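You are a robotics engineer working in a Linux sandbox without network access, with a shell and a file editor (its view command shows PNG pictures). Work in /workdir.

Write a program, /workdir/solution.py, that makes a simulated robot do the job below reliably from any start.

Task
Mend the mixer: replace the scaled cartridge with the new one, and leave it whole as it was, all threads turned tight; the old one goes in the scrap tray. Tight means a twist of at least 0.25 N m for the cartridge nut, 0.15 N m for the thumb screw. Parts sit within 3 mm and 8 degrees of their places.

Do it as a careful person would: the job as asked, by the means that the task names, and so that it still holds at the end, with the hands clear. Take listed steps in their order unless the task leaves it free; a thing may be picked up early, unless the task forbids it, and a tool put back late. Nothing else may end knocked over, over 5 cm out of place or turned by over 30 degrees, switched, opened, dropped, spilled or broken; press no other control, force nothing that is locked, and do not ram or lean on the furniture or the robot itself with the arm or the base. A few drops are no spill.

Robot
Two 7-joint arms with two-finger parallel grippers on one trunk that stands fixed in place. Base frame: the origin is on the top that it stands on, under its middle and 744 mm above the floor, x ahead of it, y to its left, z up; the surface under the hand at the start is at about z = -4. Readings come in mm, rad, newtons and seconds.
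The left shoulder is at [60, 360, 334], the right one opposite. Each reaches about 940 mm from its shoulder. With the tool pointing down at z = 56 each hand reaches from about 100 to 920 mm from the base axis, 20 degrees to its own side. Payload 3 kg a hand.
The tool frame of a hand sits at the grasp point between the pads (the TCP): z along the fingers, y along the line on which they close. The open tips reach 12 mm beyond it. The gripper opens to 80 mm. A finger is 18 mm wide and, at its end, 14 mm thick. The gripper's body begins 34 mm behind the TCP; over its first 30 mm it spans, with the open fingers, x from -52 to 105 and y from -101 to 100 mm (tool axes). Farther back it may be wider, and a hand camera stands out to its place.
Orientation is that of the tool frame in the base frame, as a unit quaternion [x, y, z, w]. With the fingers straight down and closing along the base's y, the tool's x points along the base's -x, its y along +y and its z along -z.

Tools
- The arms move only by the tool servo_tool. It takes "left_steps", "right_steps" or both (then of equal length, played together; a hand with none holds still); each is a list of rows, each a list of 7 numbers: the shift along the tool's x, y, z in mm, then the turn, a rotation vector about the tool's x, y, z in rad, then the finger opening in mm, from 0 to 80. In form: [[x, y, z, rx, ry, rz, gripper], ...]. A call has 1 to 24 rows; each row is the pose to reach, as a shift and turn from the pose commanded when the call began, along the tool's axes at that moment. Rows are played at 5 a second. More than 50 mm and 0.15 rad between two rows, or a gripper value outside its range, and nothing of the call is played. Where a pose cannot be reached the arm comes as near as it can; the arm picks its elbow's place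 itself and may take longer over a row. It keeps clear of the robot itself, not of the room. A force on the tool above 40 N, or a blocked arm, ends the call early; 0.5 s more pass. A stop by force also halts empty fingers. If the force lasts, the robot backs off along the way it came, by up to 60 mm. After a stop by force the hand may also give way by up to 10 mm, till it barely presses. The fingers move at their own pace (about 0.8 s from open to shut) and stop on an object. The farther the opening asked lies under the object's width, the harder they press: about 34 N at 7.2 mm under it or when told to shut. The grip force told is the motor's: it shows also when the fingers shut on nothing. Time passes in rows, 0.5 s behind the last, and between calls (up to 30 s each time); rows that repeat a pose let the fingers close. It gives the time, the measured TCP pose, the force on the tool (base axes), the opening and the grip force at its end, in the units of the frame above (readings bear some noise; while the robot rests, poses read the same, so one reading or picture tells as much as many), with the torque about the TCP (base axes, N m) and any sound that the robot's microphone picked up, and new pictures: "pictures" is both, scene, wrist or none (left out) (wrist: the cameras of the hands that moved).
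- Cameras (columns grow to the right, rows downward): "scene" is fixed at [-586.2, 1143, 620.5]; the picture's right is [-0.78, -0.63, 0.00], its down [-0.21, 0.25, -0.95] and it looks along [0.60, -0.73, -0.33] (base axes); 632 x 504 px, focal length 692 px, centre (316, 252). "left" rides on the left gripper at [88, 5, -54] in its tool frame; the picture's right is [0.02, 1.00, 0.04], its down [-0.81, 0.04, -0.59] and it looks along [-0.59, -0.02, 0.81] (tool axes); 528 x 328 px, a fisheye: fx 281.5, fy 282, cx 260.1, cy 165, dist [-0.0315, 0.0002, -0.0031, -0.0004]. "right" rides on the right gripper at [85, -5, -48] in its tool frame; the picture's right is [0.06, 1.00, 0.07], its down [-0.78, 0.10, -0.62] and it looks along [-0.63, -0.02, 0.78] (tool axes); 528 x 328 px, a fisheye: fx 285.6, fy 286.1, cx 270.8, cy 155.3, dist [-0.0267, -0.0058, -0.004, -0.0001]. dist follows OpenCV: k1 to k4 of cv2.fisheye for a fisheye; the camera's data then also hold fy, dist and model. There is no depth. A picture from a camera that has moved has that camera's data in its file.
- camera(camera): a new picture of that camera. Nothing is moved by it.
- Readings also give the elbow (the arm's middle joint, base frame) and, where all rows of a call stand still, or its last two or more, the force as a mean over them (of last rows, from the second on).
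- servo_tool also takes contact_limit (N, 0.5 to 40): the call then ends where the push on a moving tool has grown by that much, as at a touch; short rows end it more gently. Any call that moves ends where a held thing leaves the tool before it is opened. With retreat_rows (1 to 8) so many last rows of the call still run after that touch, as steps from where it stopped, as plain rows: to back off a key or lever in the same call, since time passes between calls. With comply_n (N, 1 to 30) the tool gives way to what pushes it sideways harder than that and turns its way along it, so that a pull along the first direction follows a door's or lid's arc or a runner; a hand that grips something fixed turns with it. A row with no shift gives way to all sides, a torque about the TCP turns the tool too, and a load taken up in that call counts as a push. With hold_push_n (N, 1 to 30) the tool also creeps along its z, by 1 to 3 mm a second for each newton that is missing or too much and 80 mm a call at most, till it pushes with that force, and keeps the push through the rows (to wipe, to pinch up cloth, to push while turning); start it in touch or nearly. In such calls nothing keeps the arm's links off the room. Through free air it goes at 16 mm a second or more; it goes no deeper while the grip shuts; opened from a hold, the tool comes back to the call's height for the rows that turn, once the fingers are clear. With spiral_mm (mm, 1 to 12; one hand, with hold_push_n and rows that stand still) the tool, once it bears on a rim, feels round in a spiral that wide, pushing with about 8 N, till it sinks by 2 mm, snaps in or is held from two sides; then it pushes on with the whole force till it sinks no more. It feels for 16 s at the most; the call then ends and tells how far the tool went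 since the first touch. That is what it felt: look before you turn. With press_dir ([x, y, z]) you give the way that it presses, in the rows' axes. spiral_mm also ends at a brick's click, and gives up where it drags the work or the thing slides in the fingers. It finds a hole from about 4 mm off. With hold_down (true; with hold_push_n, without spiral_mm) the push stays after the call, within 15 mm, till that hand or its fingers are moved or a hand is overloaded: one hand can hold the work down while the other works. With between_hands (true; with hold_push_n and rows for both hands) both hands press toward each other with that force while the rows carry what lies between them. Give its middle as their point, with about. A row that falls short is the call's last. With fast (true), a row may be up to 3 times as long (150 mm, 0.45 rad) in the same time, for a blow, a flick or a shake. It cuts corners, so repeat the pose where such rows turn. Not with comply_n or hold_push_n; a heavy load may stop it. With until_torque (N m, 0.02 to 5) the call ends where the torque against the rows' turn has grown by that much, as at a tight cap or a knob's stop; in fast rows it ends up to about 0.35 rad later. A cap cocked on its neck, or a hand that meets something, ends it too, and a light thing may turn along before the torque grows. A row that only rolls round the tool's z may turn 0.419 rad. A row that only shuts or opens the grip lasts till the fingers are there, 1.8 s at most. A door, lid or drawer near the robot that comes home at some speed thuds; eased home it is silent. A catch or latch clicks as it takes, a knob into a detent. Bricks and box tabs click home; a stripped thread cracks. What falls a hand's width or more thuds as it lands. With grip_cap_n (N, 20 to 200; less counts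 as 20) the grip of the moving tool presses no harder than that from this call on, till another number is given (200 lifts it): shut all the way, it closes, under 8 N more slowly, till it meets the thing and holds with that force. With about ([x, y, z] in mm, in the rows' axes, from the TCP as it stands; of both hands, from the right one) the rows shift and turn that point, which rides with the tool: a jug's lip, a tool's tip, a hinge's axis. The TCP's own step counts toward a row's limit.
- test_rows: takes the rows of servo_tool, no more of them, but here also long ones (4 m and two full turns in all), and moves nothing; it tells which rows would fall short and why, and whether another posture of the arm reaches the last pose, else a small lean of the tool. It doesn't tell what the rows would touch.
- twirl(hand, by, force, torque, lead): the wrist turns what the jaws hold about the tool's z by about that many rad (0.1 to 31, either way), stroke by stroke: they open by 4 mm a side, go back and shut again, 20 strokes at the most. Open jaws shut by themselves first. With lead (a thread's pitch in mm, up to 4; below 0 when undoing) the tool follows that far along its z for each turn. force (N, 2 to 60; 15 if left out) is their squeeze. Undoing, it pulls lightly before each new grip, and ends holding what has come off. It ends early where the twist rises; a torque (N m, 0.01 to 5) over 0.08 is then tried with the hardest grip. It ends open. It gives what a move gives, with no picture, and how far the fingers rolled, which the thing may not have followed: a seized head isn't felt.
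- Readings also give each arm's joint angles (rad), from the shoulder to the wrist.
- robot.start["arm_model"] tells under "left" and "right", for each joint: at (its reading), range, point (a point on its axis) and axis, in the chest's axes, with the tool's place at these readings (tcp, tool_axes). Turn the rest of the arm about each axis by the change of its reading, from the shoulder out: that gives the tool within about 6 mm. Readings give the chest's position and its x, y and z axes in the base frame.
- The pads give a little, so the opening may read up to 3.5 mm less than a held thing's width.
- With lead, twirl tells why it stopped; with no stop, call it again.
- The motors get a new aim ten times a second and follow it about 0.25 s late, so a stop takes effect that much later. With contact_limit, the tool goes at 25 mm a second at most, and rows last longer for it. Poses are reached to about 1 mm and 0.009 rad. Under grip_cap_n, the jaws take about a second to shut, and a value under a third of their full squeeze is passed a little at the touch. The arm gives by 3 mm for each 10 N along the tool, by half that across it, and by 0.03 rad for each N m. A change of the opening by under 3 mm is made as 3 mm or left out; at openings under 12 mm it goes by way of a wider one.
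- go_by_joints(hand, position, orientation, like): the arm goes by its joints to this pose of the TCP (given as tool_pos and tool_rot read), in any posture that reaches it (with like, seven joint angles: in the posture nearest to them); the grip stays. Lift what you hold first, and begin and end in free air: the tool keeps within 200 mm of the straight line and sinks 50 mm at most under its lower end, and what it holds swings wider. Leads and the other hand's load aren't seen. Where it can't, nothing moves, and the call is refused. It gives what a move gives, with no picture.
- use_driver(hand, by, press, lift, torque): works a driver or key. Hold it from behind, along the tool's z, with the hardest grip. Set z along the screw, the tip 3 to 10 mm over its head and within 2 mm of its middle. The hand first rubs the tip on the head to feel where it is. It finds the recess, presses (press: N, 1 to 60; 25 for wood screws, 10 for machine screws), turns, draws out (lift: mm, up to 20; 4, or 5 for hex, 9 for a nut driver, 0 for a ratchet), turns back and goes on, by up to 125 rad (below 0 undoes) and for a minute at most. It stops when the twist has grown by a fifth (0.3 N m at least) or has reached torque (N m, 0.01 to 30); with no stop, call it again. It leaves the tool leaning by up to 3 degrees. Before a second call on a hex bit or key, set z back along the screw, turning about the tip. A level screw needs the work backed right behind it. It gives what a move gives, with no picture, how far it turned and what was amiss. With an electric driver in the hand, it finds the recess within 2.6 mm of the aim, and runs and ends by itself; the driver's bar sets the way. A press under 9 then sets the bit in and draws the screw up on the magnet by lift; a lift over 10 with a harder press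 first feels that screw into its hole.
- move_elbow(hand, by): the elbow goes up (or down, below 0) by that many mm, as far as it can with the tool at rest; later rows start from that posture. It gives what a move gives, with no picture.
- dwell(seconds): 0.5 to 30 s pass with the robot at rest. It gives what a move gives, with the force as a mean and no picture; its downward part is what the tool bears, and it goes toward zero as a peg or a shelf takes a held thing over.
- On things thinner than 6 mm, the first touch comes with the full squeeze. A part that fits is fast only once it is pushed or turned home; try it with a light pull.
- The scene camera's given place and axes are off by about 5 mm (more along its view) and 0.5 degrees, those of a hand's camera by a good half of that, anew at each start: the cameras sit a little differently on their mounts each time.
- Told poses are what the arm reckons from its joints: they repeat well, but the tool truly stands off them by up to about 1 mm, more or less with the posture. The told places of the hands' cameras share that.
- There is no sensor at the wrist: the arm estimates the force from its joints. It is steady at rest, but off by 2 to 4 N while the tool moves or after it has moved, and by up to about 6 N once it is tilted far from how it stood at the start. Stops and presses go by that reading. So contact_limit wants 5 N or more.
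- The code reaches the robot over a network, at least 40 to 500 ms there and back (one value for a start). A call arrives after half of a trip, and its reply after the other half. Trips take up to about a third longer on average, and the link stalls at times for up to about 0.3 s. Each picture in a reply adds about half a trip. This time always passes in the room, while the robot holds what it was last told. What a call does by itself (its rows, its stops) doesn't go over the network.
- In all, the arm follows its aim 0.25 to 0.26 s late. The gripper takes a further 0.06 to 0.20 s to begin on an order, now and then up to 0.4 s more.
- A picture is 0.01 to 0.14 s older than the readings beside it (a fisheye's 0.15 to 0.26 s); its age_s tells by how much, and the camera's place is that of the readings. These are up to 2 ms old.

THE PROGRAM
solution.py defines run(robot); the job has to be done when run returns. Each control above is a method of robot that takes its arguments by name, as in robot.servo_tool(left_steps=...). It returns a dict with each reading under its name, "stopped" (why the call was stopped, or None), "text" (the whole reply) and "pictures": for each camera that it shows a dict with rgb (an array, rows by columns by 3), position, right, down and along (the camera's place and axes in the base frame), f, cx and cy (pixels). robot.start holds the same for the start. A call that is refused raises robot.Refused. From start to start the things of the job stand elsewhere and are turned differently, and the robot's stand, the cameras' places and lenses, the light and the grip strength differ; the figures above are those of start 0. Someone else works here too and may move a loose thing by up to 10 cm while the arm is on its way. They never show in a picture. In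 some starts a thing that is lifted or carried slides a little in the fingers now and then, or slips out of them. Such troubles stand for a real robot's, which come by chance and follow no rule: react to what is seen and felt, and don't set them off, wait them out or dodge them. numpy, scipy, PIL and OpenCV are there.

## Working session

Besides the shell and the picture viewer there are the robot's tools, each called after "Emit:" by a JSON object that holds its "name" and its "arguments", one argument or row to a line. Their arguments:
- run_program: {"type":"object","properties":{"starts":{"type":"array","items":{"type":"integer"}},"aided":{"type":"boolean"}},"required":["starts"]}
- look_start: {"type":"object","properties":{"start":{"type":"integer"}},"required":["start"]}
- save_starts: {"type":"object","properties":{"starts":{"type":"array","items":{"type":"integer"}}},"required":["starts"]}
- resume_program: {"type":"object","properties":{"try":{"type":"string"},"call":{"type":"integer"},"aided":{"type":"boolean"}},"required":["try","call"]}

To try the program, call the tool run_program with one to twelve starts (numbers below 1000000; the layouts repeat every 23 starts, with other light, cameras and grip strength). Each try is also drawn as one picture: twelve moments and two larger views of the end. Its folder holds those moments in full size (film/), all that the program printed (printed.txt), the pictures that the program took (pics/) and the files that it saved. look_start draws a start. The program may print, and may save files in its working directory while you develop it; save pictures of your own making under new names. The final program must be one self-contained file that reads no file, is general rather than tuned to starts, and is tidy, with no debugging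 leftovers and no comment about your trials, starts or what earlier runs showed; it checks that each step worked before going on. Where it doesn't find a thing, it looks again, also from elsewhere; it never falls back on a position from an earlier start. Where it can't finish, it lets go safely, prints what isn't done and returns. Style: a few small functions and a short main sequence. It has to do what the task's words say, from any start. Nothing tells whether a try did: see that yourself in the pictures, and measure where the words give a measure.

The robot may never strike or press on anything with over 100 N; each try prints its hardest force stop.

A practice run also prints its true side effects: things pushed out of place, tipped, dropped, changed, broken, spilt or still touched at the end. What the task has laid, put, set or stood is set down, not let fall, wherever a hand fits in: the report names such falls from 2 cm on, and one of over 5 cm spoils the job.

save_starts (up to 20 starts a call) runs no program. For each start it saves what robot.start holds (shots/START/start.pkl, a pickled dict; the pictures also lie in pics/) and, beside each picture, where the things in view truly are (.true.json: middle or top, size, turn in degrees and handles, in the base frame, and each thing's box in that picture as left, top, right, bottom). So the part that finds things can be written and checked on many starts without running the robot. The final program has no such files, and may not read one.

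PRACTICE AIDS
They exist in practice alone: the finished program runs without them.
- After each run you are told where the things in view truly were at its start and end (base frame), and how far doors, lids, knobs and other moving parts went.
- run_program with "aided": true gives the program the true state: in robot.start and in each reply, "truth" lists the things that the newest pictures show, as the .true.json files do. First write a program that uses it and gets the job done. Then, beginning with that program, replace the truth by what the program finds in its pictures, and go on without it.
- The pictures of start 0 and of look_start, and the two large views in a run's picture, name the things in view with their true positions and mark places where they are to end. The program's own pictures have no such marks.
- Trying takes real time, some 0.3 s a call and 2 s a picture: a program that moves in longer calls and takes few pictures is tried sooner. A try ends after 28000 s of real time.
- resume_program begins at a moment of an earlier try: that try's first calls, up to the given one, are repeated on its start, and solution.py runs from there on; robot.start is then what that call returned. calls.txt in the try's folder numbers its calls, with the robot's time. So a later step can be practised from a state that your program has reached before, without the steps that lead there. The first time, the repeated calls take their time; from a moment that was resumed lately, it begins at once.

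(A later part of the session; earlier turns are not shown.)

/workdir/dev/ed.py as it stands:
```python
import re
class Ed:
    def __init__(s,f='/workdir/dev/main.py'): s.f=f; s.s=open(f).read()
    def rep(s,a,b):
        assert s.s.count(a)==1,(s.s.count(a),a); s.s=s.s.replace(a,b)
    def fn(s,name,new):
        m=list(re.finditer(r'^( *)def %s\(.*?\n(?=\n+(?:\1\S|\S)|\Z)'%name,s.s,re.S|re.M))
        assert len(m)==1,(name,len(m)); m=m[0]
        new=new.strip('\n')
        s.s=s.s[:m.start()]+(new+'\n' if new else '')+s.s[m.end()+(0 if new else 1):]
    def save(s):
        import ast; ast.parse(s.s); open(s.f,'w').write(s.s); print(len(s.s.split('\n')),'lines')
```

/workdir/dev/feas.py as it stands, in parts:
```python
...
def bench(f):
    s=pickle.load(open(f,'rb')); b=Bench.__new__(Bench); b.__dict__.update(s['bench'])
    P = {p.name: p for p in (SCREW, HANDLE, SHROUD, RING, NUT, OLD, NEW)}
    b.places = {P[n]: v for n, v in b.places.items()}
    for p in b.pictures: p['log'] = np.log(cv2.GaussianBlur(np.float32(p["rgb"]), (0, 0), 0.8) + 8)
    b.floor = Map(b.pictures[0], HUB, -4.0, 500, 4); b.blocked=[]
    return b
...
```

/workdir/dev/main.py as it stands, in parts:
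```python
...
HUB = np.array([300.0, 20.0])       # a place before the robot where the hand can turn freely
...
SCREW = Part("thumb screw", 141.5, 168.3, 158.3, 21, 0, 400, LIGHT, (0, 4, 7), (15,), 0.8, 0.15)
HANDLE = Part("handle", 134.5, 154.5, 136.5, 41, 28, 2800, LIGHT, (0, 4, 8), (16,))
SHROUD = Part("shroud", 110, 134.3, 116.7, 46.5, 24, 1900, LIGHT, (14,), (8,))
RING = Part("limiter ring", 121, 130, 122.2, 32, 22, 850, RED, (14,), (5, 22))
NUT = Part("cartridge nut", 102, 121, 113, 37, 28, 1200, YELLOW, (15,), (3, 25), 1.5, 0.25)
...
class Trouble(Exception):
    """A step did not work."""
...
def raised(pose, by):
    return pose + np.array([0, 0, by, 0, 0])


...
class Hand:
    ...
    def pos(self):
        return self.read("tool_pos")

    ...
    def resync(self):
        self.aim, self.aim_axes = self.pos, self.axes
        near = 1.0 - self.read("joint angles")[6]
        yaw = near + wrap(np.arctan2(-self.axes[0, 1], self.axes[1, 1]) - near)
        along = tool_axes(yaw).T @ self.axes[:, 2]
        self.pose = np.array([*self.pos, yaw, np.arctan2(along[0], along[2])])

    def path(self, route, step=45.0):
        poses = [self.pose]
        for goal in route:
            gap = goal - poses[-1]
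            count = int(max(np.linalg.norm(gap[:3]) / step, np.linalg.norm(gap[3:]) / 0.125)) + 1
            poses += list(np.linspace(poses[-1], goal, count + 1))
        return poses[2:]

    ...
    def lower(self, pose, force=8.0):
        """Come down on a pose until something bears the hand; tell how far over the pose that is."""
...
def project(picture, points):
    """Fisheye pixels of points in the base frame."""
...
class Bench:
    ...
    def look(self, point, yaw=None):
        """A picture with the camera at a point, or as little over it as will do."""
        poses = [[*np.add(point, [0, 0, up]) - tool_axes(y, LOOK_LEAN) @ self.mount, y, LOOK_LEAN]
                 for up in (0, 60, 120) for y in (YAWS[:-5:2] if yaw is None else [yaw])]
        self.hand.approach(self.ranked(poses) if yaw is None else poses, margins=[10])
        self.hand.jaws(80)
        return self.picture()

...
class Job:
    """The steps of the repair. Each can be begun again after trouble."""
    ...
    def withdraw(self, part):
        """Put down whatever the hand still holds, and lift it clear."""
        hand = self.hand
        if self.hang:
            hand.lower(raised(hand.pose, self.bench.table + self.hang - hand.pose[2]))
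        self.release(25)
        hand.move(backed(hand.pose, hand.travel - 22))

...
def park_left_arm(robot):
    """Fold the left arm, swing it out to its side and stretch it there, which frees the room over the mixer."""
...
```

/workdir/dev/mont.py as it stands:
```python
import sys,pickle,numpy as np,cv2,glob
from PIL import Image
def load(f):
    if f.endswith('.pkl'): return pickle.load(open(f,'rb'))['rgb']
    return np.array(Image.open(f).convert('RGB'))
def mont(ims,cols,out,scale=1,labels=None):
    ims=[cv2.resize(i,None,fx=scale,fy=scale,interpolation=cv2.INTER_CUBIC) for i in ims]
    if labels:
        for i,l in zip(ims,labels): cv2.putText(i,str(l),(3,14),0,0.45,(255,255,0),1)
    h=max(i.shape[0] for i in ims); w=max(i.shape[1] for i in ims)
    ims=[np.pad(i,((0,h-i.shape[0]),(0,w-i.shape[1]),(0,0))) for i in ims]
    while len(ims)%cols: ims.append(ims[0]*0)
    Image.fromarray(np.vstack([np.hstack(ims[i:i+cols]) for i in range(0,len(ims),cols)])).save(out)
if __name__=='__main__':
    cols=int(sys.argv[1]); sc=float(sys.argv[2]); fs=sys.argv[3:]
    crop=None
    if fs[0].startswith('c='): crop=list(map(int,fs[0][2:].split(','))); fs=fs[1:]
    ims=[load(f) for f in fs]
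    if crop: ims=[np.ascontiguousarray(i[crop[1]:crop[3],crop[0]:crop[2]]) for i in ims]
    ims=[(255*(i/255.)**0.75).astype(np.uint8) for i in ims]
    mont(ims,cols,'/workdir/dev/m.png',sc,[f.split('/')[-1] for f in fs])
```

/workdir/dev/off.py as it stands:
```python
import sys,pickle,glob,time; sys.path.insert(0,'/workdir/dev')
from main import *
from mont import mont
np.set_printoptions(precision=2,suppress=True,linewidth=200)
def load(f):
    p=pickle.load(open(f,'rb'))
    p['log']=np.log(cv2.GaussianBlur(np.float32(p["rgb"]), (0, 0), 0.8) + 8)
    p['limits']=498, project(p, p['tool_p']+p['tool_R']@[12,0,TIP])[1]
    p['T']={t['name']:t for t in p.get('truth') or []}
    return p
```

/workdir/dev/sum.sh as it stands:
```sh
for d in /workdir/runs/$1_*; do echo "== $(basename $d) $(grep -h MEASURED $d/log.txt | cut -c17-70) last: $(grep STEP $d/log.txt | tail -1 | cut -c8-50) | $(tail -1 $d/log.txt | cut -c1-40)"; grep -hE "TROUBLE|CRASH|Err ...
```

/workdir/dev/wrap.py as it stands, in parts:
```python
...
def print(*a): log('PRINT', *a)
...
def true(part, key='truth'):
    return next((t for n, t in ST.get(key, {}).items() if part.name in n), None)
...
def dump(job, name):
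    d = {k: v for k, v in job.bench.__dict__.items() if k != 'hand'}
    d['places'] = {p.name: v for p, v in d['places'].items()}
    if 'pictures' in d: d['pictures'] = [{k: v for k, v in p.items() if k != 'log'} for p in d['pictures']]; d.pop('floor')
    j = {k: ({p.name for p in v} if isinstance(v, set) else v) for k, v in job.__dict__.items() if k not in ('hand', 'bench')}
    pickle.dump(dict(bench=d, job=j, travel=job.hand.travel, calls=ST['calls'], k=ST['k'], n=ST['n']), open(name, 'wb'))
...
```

```bash
cd /workdir && N=5 W=170 bash dev/sum.sh 047
```

```text
== 047_start200 [176.7 93.1] table -8.2 scale 1.075 lever -104.5 mount last: STEP 16 scrap scaled cartridge call 546 |  1030  END
== 047_start201 [186.4 56.7] table -7.9 scale 0.941 lever -100.5 mount last: STEP 16 scrap scaled cartridge call 550 |   864  END
  403      STOP stopped in row 6 (right hand): the held thing left the tool; the commanded pose is now the measured one
  403      TROUBLE in lower the held thing left the tool [436.3 -172.8 68.3 2.00 -0.00] open 0.0 call 264 
  437     FELL found [436.5 -175.0]
  437     TRUE FELL new cartridge [436.0, -178.0, 32.0] yaw -41.0 tilt 0 [-8.0, 72.0]
== 047_start202 [168.3 141.1] table -9.6 scale 0.966 lever -100.0 moun last: STEP 16 scrap scaled cartridge call 532 |   819  END
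== 047_start203 [172.5 120.7] table -4.5 scale 0.944 lever -105.0 moun last: STEP 16 scrap scaled cartridge call 502 |   854  END
== 047_start204 [144.9 190.0] table -1.6 scale 0.975 lever -85.5 mount last: STEP 11 withdraw cartridge nut call 746 |  1257  END
  410     STOP stopped in row 19 (right hand): the held thing left the tool; the commanded pose is now the measured one
  446     FELL found [228.0 161.0]
  446     TRUE FELL cartridge nut [224.0, 161.0, 16.0] yaw 102.0 tilt 90 [-6.0, 39.0]
  523    STOP stopped in row 24 (right hand): the held thing left the tool; the commanded pose is now the measured one
  561     FELL found [297.0 236.0]
== 047_start206 [176.9 204.3] table -0.9 scale 1.008 lever -98.5 mount last: STEP 14 withdraw shroud call 632 |   954  END
  320     STOP stopped in row 5 (right hand): the held thing left the tool; the commanded pose is now the measured one
  320     TROUBLE in lower the held thing left the tool [420.1 40.0 37.9 2.00 0.00] open 13.2 call 215 
  352     FELL found [412.5 59.0]
  352     TRUE FELL cartridge nut [418.0, 46.0, 9.0] yaw -8.0 tilt 0 [-1.0, 18.0]
  447   TROUBLE in refit it does not go on [178.5 205.0 154.7 1.46 -0.00] open 8.8 call 287 
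== 047_start207 [140.6 164.3] table -3.6 scale 0.970 lever -92.5 mount last: STEP 16 scrap scaled cartridge call 785 |  1009  END
  440      TROUBLE in approach no way to reach it [28.1 94.9 57.4 0.60 0.00] open 21.3 call 394  row 7, 8, 9, 10, 11 (row 7: the arm would meet the robot's body; short by
  440     TROUBLE in approach no way to reach it [28.1 94.9 57.4 0.60 0.00] open 21.3 call 502  row 7, 8, 9, 10, 11 (row 7: the arm would meet the robot's body; short by 
  505   TROUBLE in refit it is not in its place [140.6 164.3 183.5 2.00 0.00] open 21.3 call 510 
== 047_start209 [175.0 86.3] table -1.6 scale 1.046 lever -100.5 mount last: STEP 16 scrap scaled cartridge call 620 |  1036  END
  410      STOP stopped in row 15 (right hand): the held thing left the tool; the commanded pose is now the measured one
  447     FELL found [184.5 245.0]
  447     TRUE FELL new cartridge [185.0, 240.0, 43.0] yaw 79.0 tilt 0 [-2.0, 88.0]
  557    STOP stopped in row 11 (right hand): the held thing left the tool; the commanded pose is now the measured one
  591     FELL found [330.0 -163.0]
== 047_start210 [152.9 132.5] table -4.5 scale 1.058 lever -103.5 moun last: STEP 16 scrap scaled cartridge call 495 |   841  END
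  611    STOP stopped in row 1 (right hand): the force on the tool passed its limit at 40 N (the readings are from after the stop); th
  611    TROUBLE in feel stopped in row 1 (right hand): the force on the tool passed its limit at 40 N (t [153.5 132.6 144.6 2.00 0.00] open 23.7 call 364 
== 047_start215 [168.2 125.2] table -0.1 scale 0.949 lever -101.5 moun last: STEP 16 scrap scaled cartridge call 578 |   983  END
  431      STOP stopped in row 13 (right hand): the held thing left the tool; the commanded pose is now the measured one
  467     FELL found [211.5 252.5]
  467     TRUE FELL new cartridge [212.0, 249.0, 40.0] yaw -147.0 tilt 0 [-1.0, 81.0]
  540    STOP stopped in row 17 (right hand): the force on the tool passed its limit at 40 N (the readings are from after the stop); t
== 047_start219 [202.7 115.8] table -4.4 scale 1.068 lever -103.5 moun last: STEP 11 withdraw cartridge nut call 493 |   738  END
  524    STOP stopped in row 17 (right hand): the held thing left the tool; the commanded pose is now the measured one
  558     FELL found [424.5 -199.0]
  558     TRUE FELL cartridge nut [425.0, -192.0, 16.0] yaw -16.0 tilt 90 [-7.0, 38.0]
  595      FELL found [423.0 -196.0]
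  595      TRUE FELL cartridge nut [425.0, -192.0, 16.0] yaw -16.0 tilt 90 [-7.0, 38.0]
== 047_start221 [135.3 109.2] table -4.5 scale 0.931 lever -104.5 moun last: STEP 16 scrap scaled cartridge call 571 |   920  END
  647     STOP stopped in row 18 (right hand): the force on the tool passed its limit at 40 N (the readings are from after the stop); t
  666      TROUBLE in shut_on the fingers did not find the part [291.8 -27.8 13.7 2.00 0.00] open 0.0 call 419 
  705      FELL found [364.5 -28.0]
  705      TRUE FELL shroud [365.0, -27.0, 6.0] yaw -104.0 tilt 0 [-5.0, 17.0]
```

```bash
cd /workdir && for s in 204 206 207 209 215 219; do echo == $s; grep -hE "STEP (9|1[0-9])|TROUBLE|CRASH|Error|TRUE FELL|left the tool;|feel ->" runs/047_start$s/log.txt | cut -c1-150 | awk '{k=substr($0,7); if(!(k in s)){s[k]=1; print}}' | head -24; done
```

```text
== 204
  410     STOP stopped in row 19 (right hand): the held thing left the tool; the commanded pose is now the measured one
  410     TROUBLE in approach the held thing left the tool [283.9 166.1 182.4 2.00 0.00] open 0.0 call 235 
  422   feel -> -8.48 
  446     TRUE FELL cartridge nut [224.0, 161.0, 16.0] yaw 102.0 tilt 90 [-6.0, 39.0]
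  488  STEP 9 refit new cartridge call 282
  523    STOP stopped in row 24 (right hand): the held thing left the tool; the commanded pose is now the measured one
  523    TROUBLE in approach the held thing left the tool [172.2 217.4 205.7 2.03 -0.00] open 0.0 call 299 
  537   feel -> -14.97 
  561     TRUE FELL new cartridge [315.0, 242.0, 15.0] yaw -84.0 tilt 90 [-5.0, 35.0]
  604      TRUE FELL new cartridge [315.0, 242.0, 15.0] yaw -84.0 tilt 90 [-5.0, 35.0]
  644       STOP stopped in row 16 (right hand): the held thing left the tool; the commanded pose is now the measured one
  644       TROUBLE in approach the held thing left the tool [370.9 248.9 152.6 3.24 -0.42] open 0.0 call 377 
  661   feel -> -14.67 
  685     TRUE FELL new cartridge [274.0, 238.0, 15.0] yaw -95.0 tilt 90 [-7.0, 37.0]
  727      TRUE FELL new cartridge [274.0, 238.0, 15.0] yaw -95.0 tilt 90 [-7.0, 37.0]
  818      TRUE FELL new cartridge [429.0, 152.0, 15.0] yaw -123.0 tilt 90 [-6.0, 35.0]
  935   feel -> 0.13 
  935  STEP 10 refit cartridge nut call 549
  982      TRUE FELL cartridge nut [224.0, 161.0, 16.0] yaw 102.0 tilt 90 [-6.0, 39.0]
 1012      TROUBLE in shut_on the fingers did not find the part [226.5 161.0 21.1 1.80 -0.35] open 18.1 call 597 
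 1060      TRUE FELL cartridge nut [227.0, 162.0, 16.0] yaw 103.0 tilt 90 [-6.0, 38.0]
 1090      TROUBLE in shut_on the fingers did not find the part [231.0 162.5 21.1 2.20 0.00] open 18.5 call 646 
 1140      TRUE FELL cartridge nut [231.0, 165.0, 16.0] yaw 124.0 tilt 90 [-6.0, 38.0]
 1171      TROUBLE in shut_on the fingers did not find the part [229.5 159.5 21.1 2.80 0.00] open 18.5 call 695 
== 206
  320     STOP stopped in row 5 (right hand): the held thing left the tool; the commanded pose is now the measured one
  320     TROUBLE in lower the held thing left the tool [420.1 40.0 37.9 2.00 0.00] open 13.2 call 215 
  331   feel -> -7.91 
  352     TRUE FELL cartridge nut [418.0, 46.0, 9.0] yaw -8.0 tilt 0 [-1.0, 18.0]
  386  STEP 9 refit new cartridge call 262
  447   TROUBLE in refit it does not go on [178.5 205.0 154.7 1.46 -0.00] open 8.8 call 287 
  507   feel -> 0.86 
  507  STEP 10 refit cartridge nut call 322
  532    STOP stopped in row 16 (right hand): the held thing left the tool; the commanded pose is now the measured one
  532    TROUBLE in approach the held thing left the tool [417.5 45.6 146.8 2.00 0.00] open 0.0 call 340 
  543   feel -> -8.61 
  562     TRUE FELL cartridge nut [409.0, 44.0, 9.0] yaw -11.0 tilt 0 [-1.0, 18.0]
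  586      TROUBLE in shut_on the fingers did not find the part [408.6 44.4 22.2 2.00 0.00] open 0.0 call 377 
  618      TRUE FELL cartridge nut [347.0, -24.0, 9.0] yaw -18.0 tilt 0 [-1.0, 18.0]
  665   feel -> 4.89 
  665  STEP 11 tighten cartridge nut call 435
  765   feel -> 0.19 
  765  STEP 12 refit limiter ring call 499
  787    STOP stopped in row 22 (right hand): the held thing left the tool; the commanded pose is now the measured one
  787    TROUBLE in approach the held thing left the tool [321.1 203.5 178.8 2.00 -0.00] open 8.4 call 512 
  797   feel -> -1.88 
  806   feel -> -2.28 
  806  STEP 13 refit shroud call 524
  841   TROUBLE in refit it does not go on [177.0 204.2 143.3 1.99 -0.01] open 46.0 call 542 
== 207
  412  STEP 9 refit new cartridge call 250
  440      TROUBLE in approach no way to reach it [28.1 94.9 57.4 0.60 0.00] open 21.3 call 394  row 7, 8, 9, 10, 11 (row 7: the arm would meet the ro
  440     TROUBLE in approach no way to reach it [28.1 94.9 57.4 0.60 0.00] open 21.3 call 502  row 7, 8, 9, 10, 11 (row 7: the arm would meet the rob
  505   feel -> -9.96 
  505   TROUBLE in refit it is not in its place [140.6 164.3 183.5 2.00 0.00] open 21.3 call 510 
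  522   feel -> 3.94 
  597   feel -> 0.84 
  597  STEP 10 refit cartridge nut call 560
  642   feel -> 5.29 
  642  STEP 11 tighten cartridge nut call 586
  755   feel -> 0.49 
  755  STEP 12 refit limiter ring call 650
  796   feel -> 0.36 
  796  STEP 13 refit shroud call 672
  840   feel -> 1.29 
  840  STEP 14 refit handle call 696
  881   feel -> 1.79 
  881  STEP 15 tighten thumb screw call 720
 1002   feel -> 0.10 
 1002  STEP 16 scrap scaled cartridge call 785
== 209
  376  STEP 9 refit new cartridge call 229
  410      STOP stopped in row 15 (right hand): the held thing left the tool; the commanded pose is now the measured one
  410      TROUBLE in approach the held thing left the tool [187.3 242.3 172.1 2.20 0.00] open 0.0 call 256 
  426   feel -> -15.04 
  447     TRUE FELL new cartridge [185.0, 240.0, 43.0] yaw 79.0 tilt 0 [-2.0, 88.0]
  536   feel -> 0.36 
  536  STEP 10 refit cartridge nut call 332
  557    STOP stopped in row 11 (right hand): the held thing left the tool; the commanded pose is now the measured one
  557    TROUBLE in approach the held thing left the tool [327.3 -180.9 57.1 2.00 0.00] open 0.0 call 346 
  569   feel -> -8.24 
  591     TRUE FELL cartridge nut [328.0, -180.0, 8.0] yaw 124.0 tilt 0 [-2.0, 18.0]
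  618    STOP stopped in row 19 (right hand): the held thing left the tool; the commanded pose is now the measured one
  618    TROUBLE in approach the held thing left the tool [321.9 -169.5 194.2 2.00 0.01] open 0.0 call 385 
  629   feel -> -8.54 
  651     TRUE FELL cartridge nut [338.0, -207.0, 8.0] yaw 126.0 tilt 0 [-2.0, 18.0]
  701   feel -> 3.66 
  701  STEP 11 tighten cartridge nut call 435
  788   feel -> -0.64 
  788  STEP 12 refit limiter ring call 485
  830   feel -> -0.45 
  830  STEP 13 refit shroud call 508
  873   feel -> 0.66 
  873  STEP 14 refit handle call 532
  914   feel -> 1.03 
== 215
  404  STEP 9 refit new cartridge call 248
  431      STOP stopped in row 13 (right hand): the held thing left the tool; the commanded pose is now the measured one
  431      TROUBLE in approach the held thing left the tool [219.4 264.6 100.1 2.00 -0.00] open 0.0 call 268 
  446   feel -> -15.26 
  467     TRUE FELL new cartridge [212.0, 249.0, 40.0] yaw -147.0 tilt 0 [-1.0, 81.0]
  554   feel -> 0.34 
  554  STEP 10 refit cartridge nut call 342
  600   feel -> 5.18 
  600  STEP 11 tighten cartridge nut call 368
  725   feel -> -0.02 
  725  STEP 12 refit limiter ring call 439
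  766   feel -> -0.16 
  766  STEP 13 refit shroud call 461
  810   feel -> 1.06 
  810  STEP 14 refit handle call 485
  847   feel -> 1.29 
  847  STEP 15 tighten thumb screw call 507
  977   feel -> -0.40 
  977  STEP 16 scrap scaled cartridge call 578
== 219
  411  STEP 9 refit new cartridge call 261
  504   feel -> 1.18 
  504  STEP 10 refit cartridge nut call 310
  524    STOP stopped in row 17 (right hand): the held thing left the tool; the commanded pose is now the measured one
  524    TROUBLE in approach the held thing left the tool [430.0 -172.2 170.6 2.00 -0.00] open 0.0 call 324 
  536   feel -> -8.57 
  558     TRUE FELL cartridge nut [425.0, -192.0, 16.0] yaw -16.0 tilt 90 [-7.0, 38.0]
  595      TRUE FELL cartridge nut [425.0, -192.0, 16.0] yaw -16.0 tilt 90 [-7.0, 38.0]
  618      TROUBLE in shut_on the fingers did not find the part [423.0 -196.0 19.4 2.00 0.00] open 21.9 call 397 
  654      TRUE FELL cartridge nut [414.0, -191.0, 15.0] yaw -43.0 tilt 90 [-9.0, 39.0]
  677      TROUBLE in shut_on the fingers did not find the part [414.0 -194.5 19.4 2.00 0.00] open 20.4 call 445 
  711      TRUE FELL cartridge nut [407.0, -188.0, 16.0] yaw -54.0 tilt 90 [-11.0, 43.0]
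  733      TROUBLE in shut_on the fingers did not find the part [405.0 -191.5 19.4 2.00 0.00] open 20.1 call 491 
  735  STEP 11 withdraw cartridge nut call 493
```

```bash
cd /workdir && grep -H -B12 "STOP stopped.*left the tool" runs/0*/log.txt | grep -E "TRUE held|left the tool;" | cut -c6-140 | grep -B1 "left the tool;" | grep -v "^--" | sed 's/log.txt.//; s/(right hand): the held.*//; s/TRUE held//; s/yaw.*//' | paste - - | cut -c1-150 | head -40; grep -h "TROUBLE.*left the tool" runs/047*/log.txt | cut -c1-120
```

```text
021_start122/  181    handle [132.0, 98.0, 149.0] 	021_start122/  186    STOP stopped in row 3 
021_start143/  266    limiter ring [142.0, 163.0, 128.0] 	021_start143/  272    STOP stopped in row 6 
021_start74/  733     shroud [308.0, -77.0, 9.0] 	021_start74/  735    STOP stopped in row 7 
024_start131/  203    handle [142.0, 102.0, 176.0] 	024_start131/  206     STOP stopped in row 4 
024_start131/  276    limiter ring [177.0, 94.0, 170.0] 	024_start131/  384    STOP stopped in row 9 
024_start139/  259    shroud [165.0, 115.0, 161.0] 	024_start139/  267     STOP stopped in row 1 
024_start143/  384    scaled cartridge [142.0, 164.0, 180.0] 	024_start143/  436     STOP stopped in row 5 
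043_start121/  413    scaled cartridge [202.0, 166.0, 108.0] 	043_start121/  418     STOP stopped in row 21 
045_start115/  575     new cartridge [416.0, -16.0, 38.0] 	045_start115/  583    STOP stopped in row 4 
045_start122/  639     new cartridge [340.0, -189.0, 40.0] 	045_start122/  642    STOP stopped in row 11 
045_start126/  255    limiter ring [149.0, 194.0, 113.0] 	045_start126/  265     STOP stopped in row 8 
045_start128/  173    handle [144.0, -2.0, 134.0] 	045_start128/  176     STOP stopped in row 11 
047_start201/  392     new cartridge [96.0, 169.0, 32.0] 	047_start201/  403      STOP stopped in row 6 
047_start204/  404    cartridge nut [146.0, 190.0, 111.0] 	047_start204/  410     STOP stopped in row 19 
047_start204/  516     new cartridge [244.0, 287.0, 40.0] 	047_start204/  523    STOP stopped in row 24 
047_start204/  640      new cartridge [315.0, 242.0, 14.0] 	047_start204/  644       STOP stopped in row 16 
047_start206/  311    cartridge nut [177.0, 205.0, 116.0] 	047_start206/  320     STOP stopped in row 5 
047_start206/  528     cartridge nut [418.0, 46.0, 9.0] 	047_start206/  532    STOP stopped in row 16 
047_start206/  782     limiter ring [427.0, 204.0, 3.0] 	047_start206/  787    STOP stopped in row 22 
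047_start206/  820     shroud [316.0, 31.0, 11.0] 	047_start206/  845     STOP stopped in row 18 
047_start209/  406     new cartridge [187.0, 243.0, 43.0] 	047_start209/  410      STOP stopped in row 15 
047_start209/  553     cartridge nut [328.0, -180.0, 8.0] 	047_start209/  557    STOP stopped in row 11 
047_start209/  613     cartridge nut [328.0, -180.0, 8.0] 	047_start209/  618    STOP stopped in row 19 
047_start215/  427     new cartridge [219.0, 264.0, 40.0] 	047_start215/  431      STOP stopped in row 13 
047_start219/  520     cartridge nut [431.0, -172.0, 6.0] 	047_start219/  524    STOP stopped in row 17 
  403      TROUBLE in lower the held thing left the tool [436.3 -172.8 68.3 2.00 -0.00] open 0.0 call 264 
  410     TROUBLE in approach the held thing left the tool [283.9 166.1 182.4 2.00 0.00] open 0.0 call 235 
  523    TROUBLE in approach the held thing left the tool [172.2 217.4 205.7 2.03 -0.00] open 0.0 call 299 
  644       TROUBLE in approach the held thing left the tool [370.9 248.9 152.6 3.24 -0.42] open 0.0 call 377 
  320     TROUBLE in lower the held thing left the tool [420.1 40.0 37.9 2.00 0.00] open 13.2 call 215 
  532    TROUBLE in approach the held thing left the tool [417.5 45.6 146.8 2.00 0.00] open 0.0 call 340 
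  787    TROUBLE in approach the held thing left the tool [321.1 203.5 178.8 2.00 -0.00] open 8.4 call 512 
  845     TROUBLE in approach the held thing left the tool [231.9 136.2 184.1 2.00 -0.01] open 27.2 call 544 
  849     TROUBLE in approach the held thing left the tool [177.2 204.2 176.3 2.00 0.00] open 0.0 call 546 
  410      TROUBLE in approach the held thing left the tool [187.3 242.3 172.1 2.20 0.00] open 0.0 call 256 
  557    TROUBLE in approach the held thing left the tool [327.3 -180.9 57.1 2.00 0.00] open 0.0 call 346 
  618    TROUBLE in approach the held thing left the tool [321.9 -169.5 194.2 2.00 0.01] open 0.0 call 385 
  431      TROUBLE in approach the held thing left the tool [219.4 264.6 100.1 2.00 -0.00] open 0.0 call 268 
  524    TROUBLE in approach the held thing left the tool [430.0 -172.2 170.6 2.00 -0.00] open 0.0 call 324 
```

```bash
cd /workdir && ls runs/047_start219 | grep nut | tr '\n' ' '; ls runs/047_start204 | grep nut | tr '\n' ' '; python3 dev/mont.py 4 1.6 c=130,40,410,280 $(ls runs/047_start219/p*nut.pkl | sed -n '1p;2p;3p;9p') $(ls runs/047_start204/p*nut.pkl | sed -n '1p;2p;8p;14p')
```

```text
p029_nut.pkl search030_cartridge-nut.st search037_cartridge-nut.st search047_cartridge-nut.st search057_cartridge-nut.st p078_nut.pkl p079_nut.pkl p080_nut.pkl search016_cartridge-nut.st search080_cartridge-nut.st search090_cartridge-nut.st search100_cartridge-nut.st search110_cartridge-nut.st 
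```

View /workdir/dev/m.png

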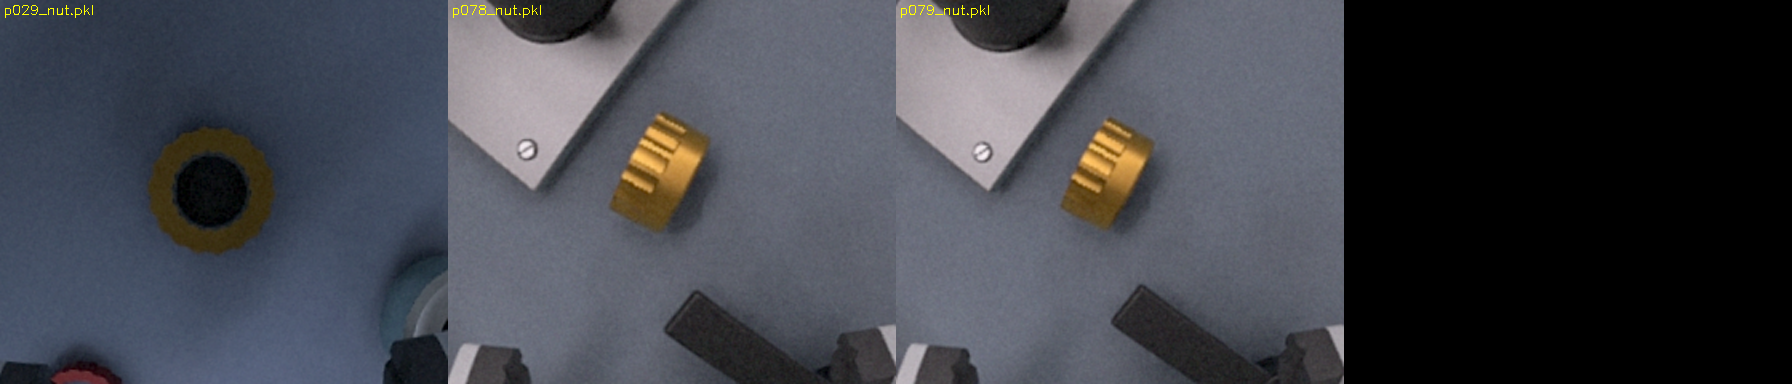

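```bash
cd /workdir && cat > dev/scan.py <<'E'
# index all pictures in which some part is tilted
from off import *
from multiprocessing import Pool
def one(f):
    try:
        p=pickle.load(open(f,'rb'))
        if 'tool_p' not in p or not p.get('truth'): return []
    except Exception: return []
    out=[]
    for t in p['truth']:
        if t.get('tilt',0)>25 and 'leaflet' not in t['name'] and 'centre' in t and t['centre'][2]<45:
            uv=project(p,np.array(t['centre'],float)); out.append((t['name'],f,t['centre'],t['tilt'],t['yaw'],t['foot_top_z'],uv,np.linalg.norm(p['position']-np.array(t['centre']))))
    return out
if __name__=='__main__':
    with Pool(6) as P: R=sum(P.map(one,sorted(glob.glob('/workdir/runs/*/p*.pkl')),50),[])
    pickle.dump(R,open('/workdir/dev/scan.pkl','wb'))
    B={}
    for r in R:
        if 'cartridge'==r[0].split()[-1] or not(40<r[6][0]<490 and 20<r[6][1]<260): continue
        k=(r[0],r[1].split('/')[3],round(r[3]/10))
        if k not in B or r[7]<B[k][7]: B[k]=r
    ims=[];lab=[]
    for k,r in sorted(B.items()):
        print(k,r[1].split('/')[-1],r[2:6],round(r[7]))
        rgb=pickle.load(open(r[1],'rb'))['rgb']; h=int(285*(70 if 'handle' in k[0] else 45)/r[7])
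        ims.append((255*(cv2.resize(cv2.getRectSubPix(rgb,(2*h,2*h),tuple(map(float,r[6]))),(220,220),interpolation=cv2.INTER_CUBIC)/255)**.7).astype(np.uint8)); lab.append('%s %d'%(k[1],r[3]))
    mont(ims,8,'/workdir/dev/m.png',1,lab)
    print(pickle.load(open(r[1],'rb'))['truth'][0])
E
cd dev && python3 scan.py
```

```text
('cartridge nut', '043_start116', 9) p046_again.pkl ([630.0, 184.0, 12.0], 90, -145.0, [-9.0, 33.0]) 260
('cartridge nut', '047_start204', 9) p108_again.pkl ([227.0, 161.0, 16.0], 90, 160.0, [-6.0, 38.0]) 141
('cartridge nut', '047_start219', 9) p055_again.pkl ([407.0, -188.0, 16.0], 90, -54.0, [-11.0, 43.0]) 140
('mixer handle', '021_start122', 10) p008_lost.pkl ([125.0, 7.0, 29.0], 101, 80.0, [-5.0, 63.0]) 290
('mixer handle', '021_start122', 18) p010_lost.pkl ([94.0, -18.0, 5.0], 180, 47.0, [-6.0, 16.0]) 477
('mixer handle', '024_start131', 18) p026_done.pkl ([146.0, 248.0, 2.0], 180, 2.0, [-9.0, 12.0]) 265
('mixer handle', '045_start128', 13) p010_done.pkl ([119.0, 104.0, 14.0], 133, 50.0, [-12.0, 40.0]) 267
('screw rest', '018_start119', 18) p005_c0.pkl ([137.0, 461.0, 1.0], 180, 123.0, [-9.0, 11.0]) 327
('screw rest', '018_start122', 18) p004_m0.pkl ([293.0, 388.0, 5.0], 180, 69.0, [-6.0, 16.0]) 441
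('screw rest', '018_start124', 9) p005_c0.pkl ([207.0, 318.0, 19.0], 90, 164.0, [-5.0, 42.0]) 291
('screw rest', '021_start119', 18) p006_lost.pkl ([137.0, 461.0, 1.0], 180, 123.0, [-9.0, 11.0]) 362
('screw rest', '021_start122', 18) p006_done.pkl ([293.0, 388.0, 5.0], 180, 69.0, [-6.0, 16.0]) 445
('screw rest', '024_start119', 18) p024_held.pkl ([137.0, 461.0, 1.0], 180, 123.0, [-9.0, 11.0]) 216
('screw rest', '024_start122', 18) p008_held.pkl ([293.0, 388.0, 5.0], 180, 69.0, [-6.0, 16.0]) 430
('screw rest', '024_start124', 9) p023_held.pkl ([207.0, 318.0, 19.0], 90, 164.0, [-5.0, 42.0]) 179
('screw rest', '026_start119', 18) p008_held.pkl ([137.0, 461.0, 1.0], 180, 123.0, [-9.0, 11.0]) 358
('screw rest', '026_start122', 18) p003_screw.pkl ([293.0, 388.0, 5.0], 180, 69.0, [-6.0, 16.0]) 522
('screw rest', '026_start124', 9) p008_held.pkl ([207.0, 318.0, 19.0], 90, 164.0, [-5.0, 42.0]) 320
('screw rest', '043_start119', 18) p008_held.pkl ([137.0, 461.0, 1.0], 180, 123.0, [-9.0, 11.0]) 358
('screw rest', '043_start122', 18) p003_screw.pkl ([293.0, 388.0, 5.0], 180, 69.0, [-6.0, 16.0]) 521
('screw rest', '043_start124', 9) p028_held.pkl ([207.0, 318.0, 19.0], 90, 164.0, [-5.0, 42.0]) 165
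('screw rest', '045_start119', 18) p024_held.pkl ([137.0, 461.0, 1.0], 180, 123.0, [-9.0, 11.0]) 253
('screw rest', '045_start122', 18) p056_done.pkl ([293.0, 388.0, 5.0], 180, 69.0, [-6.0, 16.0]) 459
('screw rest', '045_start124', 9) p026_held.pkl ([207.0, 318.0, 19.0], 90, 164.0, [-5.0, 42.0]) 164
('screw rest', '047_start201', 9) p010_held.pkl ([282.0, 376.0, 15.0], 90, -174.0, [-8.0, 39.0]) 416
('screw rest', '047_start204', 18) p073_held.pkl ([133.0, 458.0, 7.0], 180, 44.0, [-2.0, 17.0]) 317
('screw rest', '047_start210', 9) p019_held.pkl ([197.0, 403.0, 22.0], 90, 168.0, [-5.0, 48.0]) 361
('screw rest', '047_start215', 9) p019_held.pkl ([205.0, 411.0, 23.0], 90, -103.0, [-1.0, 47.0]) 367
('screw rest', '047_start219', 9) p023_new.pkl ([326.0, 451.0, 22.0], 90, -122.0, [-5.0, 49.0]) 470
('tap shroud', '045_start115', 18) p032_new.pkl ([515.0, -592.0, -732.0], 180, -161.0, [-744.0, -721.0]) 1117
('thumb screw', '021_start122', 13) p008_lost.pkl ([91.0, 51.0, 12.0], 134, 140.0, [-10.0, 33.0]) 321
('thumb screw', '021_start122', 18) p009_lost.pkl ([96.0, 71.0, 8.0], 180, 112.0, [-6.0, 22.0]) 484
('thumb screw', '024_start131', 18) p026_done.pkl ([207.0, 295.0, 5.0], 180, -117.0, [-9.0, 19.0]) 285
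('thumb screw', '045_start128', 13) p010_done.pkl ([142.0, 80.0, 12.0], 133, 90.0, [-7.0, 30.0]) 244
{'name': 'new cartridge', 'centre': [132.0, 188.0, 37.0], 'size': [33.0, 33.0, 82.0], 'yaw': 134.0, 'tilt': 0, 'foot_top_z': [-4.0, 78.0]}
```

View /workdir/dev/m.png

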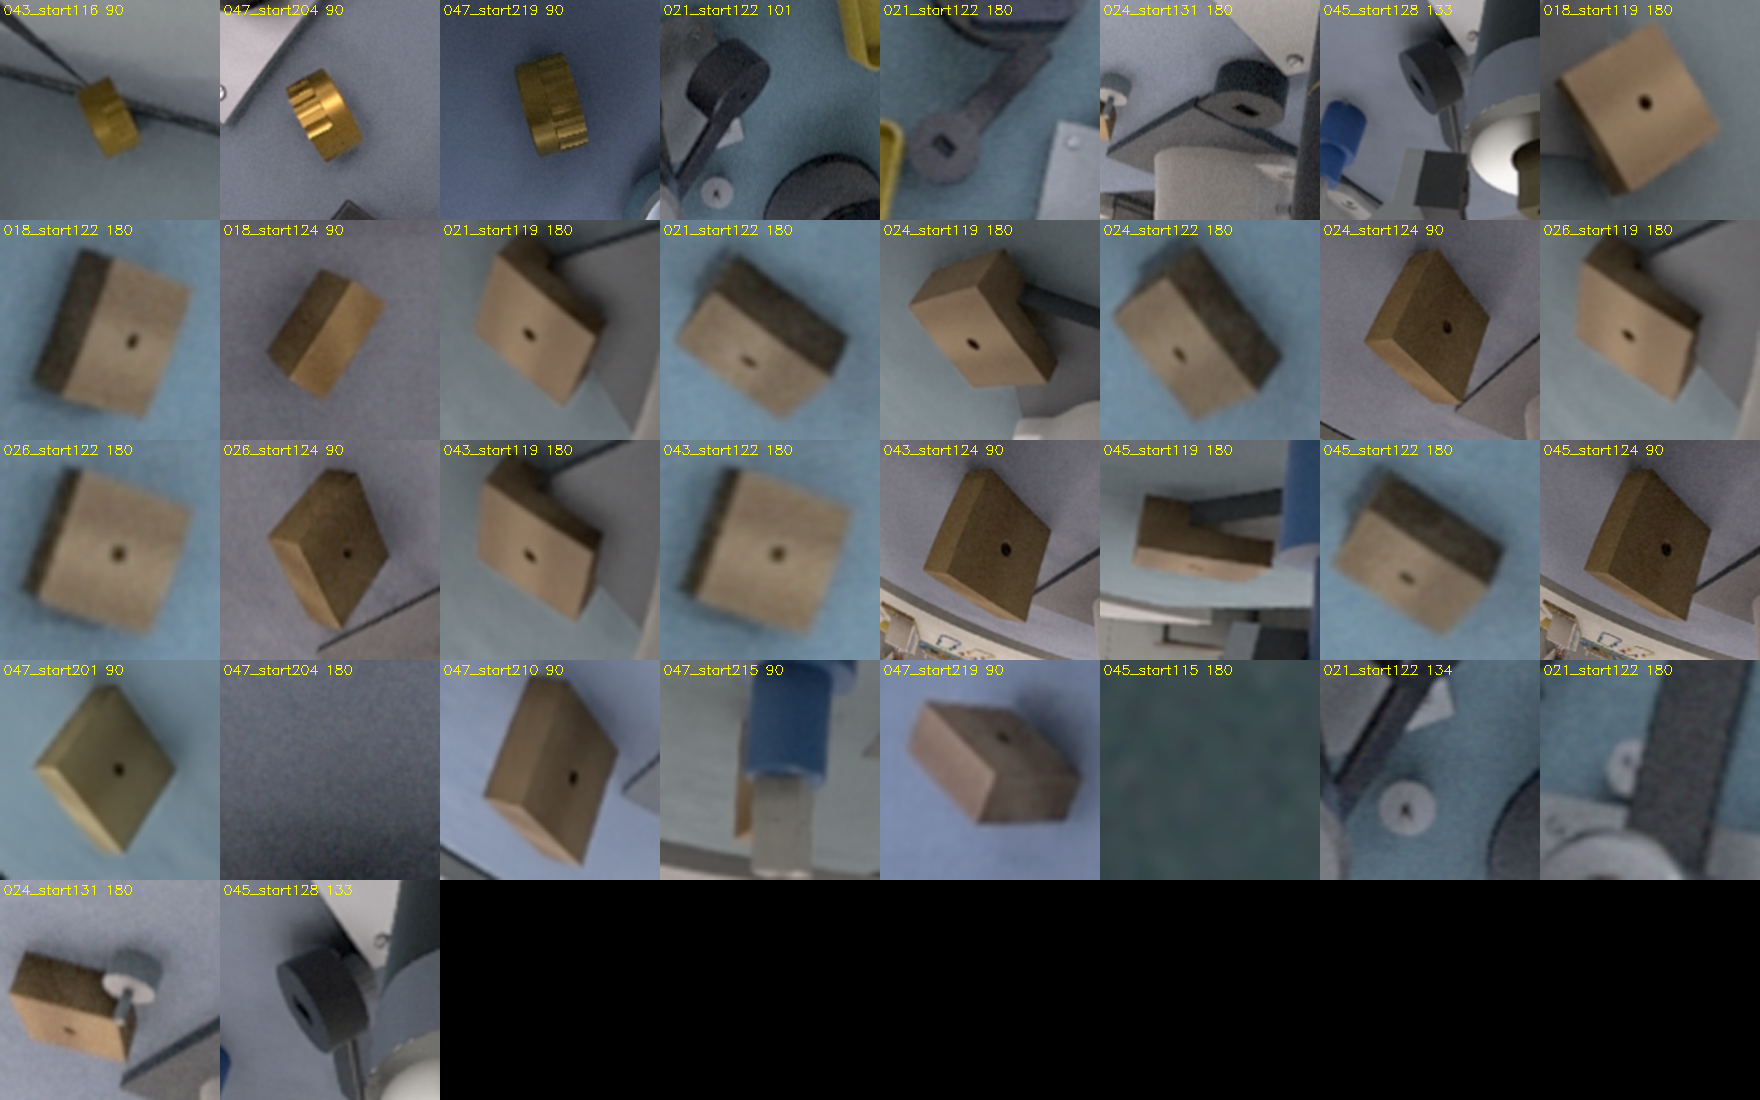

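```bash
cd /workdir && for s in 206 207; do sed -n '/STEP 9/,/STEP 10/p' runs/047_start$s/log.txt | grep -vE "PRINT| -> \(\[" | cut -c1-175; done
```

```text
  386  STEP 9 refit new cartridge call 262
  386    find new cartridge, [273.0 269.0], 85.82
  394      TRUE [269.0, 258.0, 42.0] yaw 175.0 tilt 0 err [-0.25 0.00]
  394    bar_angle -> 3.06 
  409    TRUE held new cartridge [270.0, 258.0, 42.0] yaw 175.0 tilt 0 [-1.0, 86.0] rel [0.95 -0.08 37.1] [268.8 258.0 79.2 3.06 0.00] p29
  428   lower -> 11.71 
  445   NOTE ['the right tool went since the first touch: [1.4, -0.2, -0.3]']
  447   lower -> 11.51 
  447   TROUBLE in refit it does not go on [178.5 205.0 154.7 1.46 -0.00] open 8.8 call 287 
  447  recover new cartridge
  458    lower -> 10.84 
  461   TRUE set new cartridge [333.0, -73.0, 42.0] yaw 115.0 tilt 0 [-1.0, 86.0] rel [1.46 -0.59 98.4] [333.3 -71.7 140.0 2.00 -0.00] p30
  461    find new cartridge, [332.0 -72.0], 85.82
  467      TRUE [333.0, -73.0, 42.0] yaw 115.0 tilt 0 err [-0.38 -0.25]
  467    bar_angle -> 2.00 
  477    TRUE held new cartridge [333.0, -73.0, 42.0] yaw 115.0 tilt 0 [-1.0, 86.0] rel [-0.10 -0.54 37.3] [332.6 -73.2 79.2 2.00 0.00] p32
  495   lower -> 0.71 
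  506    lower -> 0.86 
  507   feel -> 0.86 
  507  TRUE done new cartridge [177.0, 205.0, 107.0] yaw 82.0 tilt 0 [63.0, 150.0] rel [-1.03 -1.06 84.7] [176.9 204.3 191.8 2.00 0.00] p33
  507  STEP 10 refit cartridge nut call 322
  412  STEP 9 refit new cartridge call 250
  412    find new cartridge, [18.0 96.5], 79.85
  424      TRUE [28.0, 95.0, 38.0] yaw 131.0 tilt 0 err [0.12 -0.12]
  424    bar_angle -> 2.30 
  436      approach -> [28.1 94.9 57.4 0.60 0.00] tests 14
  440    TRUE held new cartridge [28.0, 95.0, 38.0] yaw 131.0 tilt 0 [-4.0, 80.0] rel [-0.08 0.27 19.2] [28.1 94.9 57.4 0.60 0.00] p25
  440      TROUBLE in approach no way to reach it [28.1 94.9 57.4 0.60 0.00] open 21.3 call 394  row 7, 8, 9, 10, 11 (row 7: the arm would meet the robot's body; short by 106.
  440  recover new cartridge
  440     TROUBLE in approach no way to reach it [28.1 94.9 57.4 0.60 0.00] open 21.3 call 502  row 7, 8, 9, 10, 11 (row 7: the arm would meet the robot's body; short by 106.0
  493     ELBOW [274.0, -266.1, 562.0] [0.054, 0.737, 1.466, 2.307, -0.929, 0.986, 0.588]
  504    lower -> -9.96 
  505   feel -> -9.96 
  505   TROUBLE in refit it is not in its place [140.6 164.3 183.5 2.00 0.00] open 21.3 call 510 
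  505  recover new cartridge
  521    lower -> 3.94 
  522   feel -> 3.94 
  531   TRUE held new cartridge [140.0, 165.0, 103.0] yaw -146.0 tilt 1 [61.0, 145.0] rel [-1.15 0.30 20.2] [140.6 164.3 123.0 2.00 0.00] p26
  542    lower -> 0.50 
  546   TRUE set new cartridge [320.0, -132.0, 38.0] yaw -145.0 tilt 0 [-4.0, 80.0] rel [-0.01 -0.03 70.0] [320.1 -132.7 107.9 2.00 -0.00] p27
  546    find new cartridge, [320.0 -132.0], 79.85
  552      TRUE [320.0, -132.0, 38.0] yaw -145.0 tilt 0 err [-0.12 0.75]
  552    bar_angle -> 0.61 
  564    TRUE held new cartridge [319.0, -132.0, 38.0] yaw -145.0 tilt 0 [-4.0, 80.0] rel [1.12 0.01 35.5] [319.9 -131.2 73.9 0.61 0.00] p29
  582   lower -> 0.09 
  596    lower -> 0.84 
  597   feel -> 0.84 
  597  TRUE done new cartridge [140.0, 165.0, 100.0] yaw -93.0 tilt 0 [58.0, 142.0] rel [-2.22 0.25 83.1] [140.6 164.3 183.5 2.00 0.00] p30
  597  STEP 10 refit cartridge nut call 560
```

```bash
cd /workdir && python3 - <<'E'
import sys; sys.path.insert(0,'/workdir/dev')
from ed import Ed
e=Ed()
e.rep('122.2, 32, 22, 850','122.2, 32, 26, 850')
e.rep('''        self.travel = 235.0     # a height at which the hand and its load clear the work
        self.resync()
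''','''        self.travel = 235.0     # a height at which the hand and its load clear the work
        self.resync()
        self.way_in = self.pose
''')
e.rep('''        return [draw + high, draw + detour] if self.held else [high, detour, low]''',
'''        back = [high[0], raised(self.way_in, high[0][2] - self.way_in[2]), *detour[2:]]
        return [draw + way for way in (high, detour, back)] if self.held else [high, detour, back, low]''')
e.rep('''            raise Trouble("no way to reach it")
''','''            raise Trouble("no way to reach it")
        self.way_in = route[-2]
''')
e.rep("if hand.lower(pose, push) > 10:","if hand.lower(pose, push) > 13:")
e.rep("*pose[2:]]), push) > 10:","*pose[2:]]), push) > 13:")
e.fn('attempt','''
    def attempt(self, step, part):
        """Try a step a few times; tell whether it worked."""
        for action in [step, self.recover] * 5:
            try:
                if action == step and self.hang:
                    self.withdraw(part)
                action(part)
                if action == step:
                    return True
            except (Trouble, self.hand.robot.Refused) as trouble:
                print(f"{action.__name__} {part.name}: {trouble}")
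        return False
''')
e.rep('''self.bench.table + self.hang - hand.pose[2]))
''','''self.bench.table + self.hang - hand.pose[2]))
            self.bench.places[part] = hand.pos[:2]
''')
e.save()
E
cat > dev/x4.py <<'E'

def _run(robot):
    park_left_arm(robot)
    job = Job(robot); b = job.bench; bad = set()
    def search(part, _s=b.search):
        _s(part); t = true(part, 'all'); s = true(SCREW, 'all')
        if t is None or t['tilt'] > 15 or (part is HANDLE and (s is None or s['tilt'] > 15)):
            bad.add(part); ST['tag'] = 'lie'
            for q in [t] + [s] * (part is HANDLE):
                if q and q['centre'][2] > -50:
                    for d, z in ((0, 160), (0, 230), (90, 140)):
                        c = np.array(q['centre'][:2]); u = (HUB - c) / np.linalg.norm(HUB - c)
                        try: b.look((*(c + d * u), z))
                        except Trouble: pass
            raise KeyError
    b.search = search
    steps = [(job.measure, SCREW), (job.unscrew, SCREW), (job.take_off, HANDLE), (job.take_off, SHROUD),
             (job.take_off, RING), (job.unscrew, NUT), (job.take_off, NUT)]
    steps += [(s, p) for p in (SHROUD, HANDLE, NUT) for s in (job.refit, job.take_off)] * 5
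    for s, p in steps:
        if p in bad: continue
        try:
            if not job.attempt(s, p): bad.add(p)
        except KeyError: ST['depth'] = 0
def tell(*a): pass
E
cat dev/main.py dev/wrap.py dev/x4.py > solution.py
```

```text
787 lines
```

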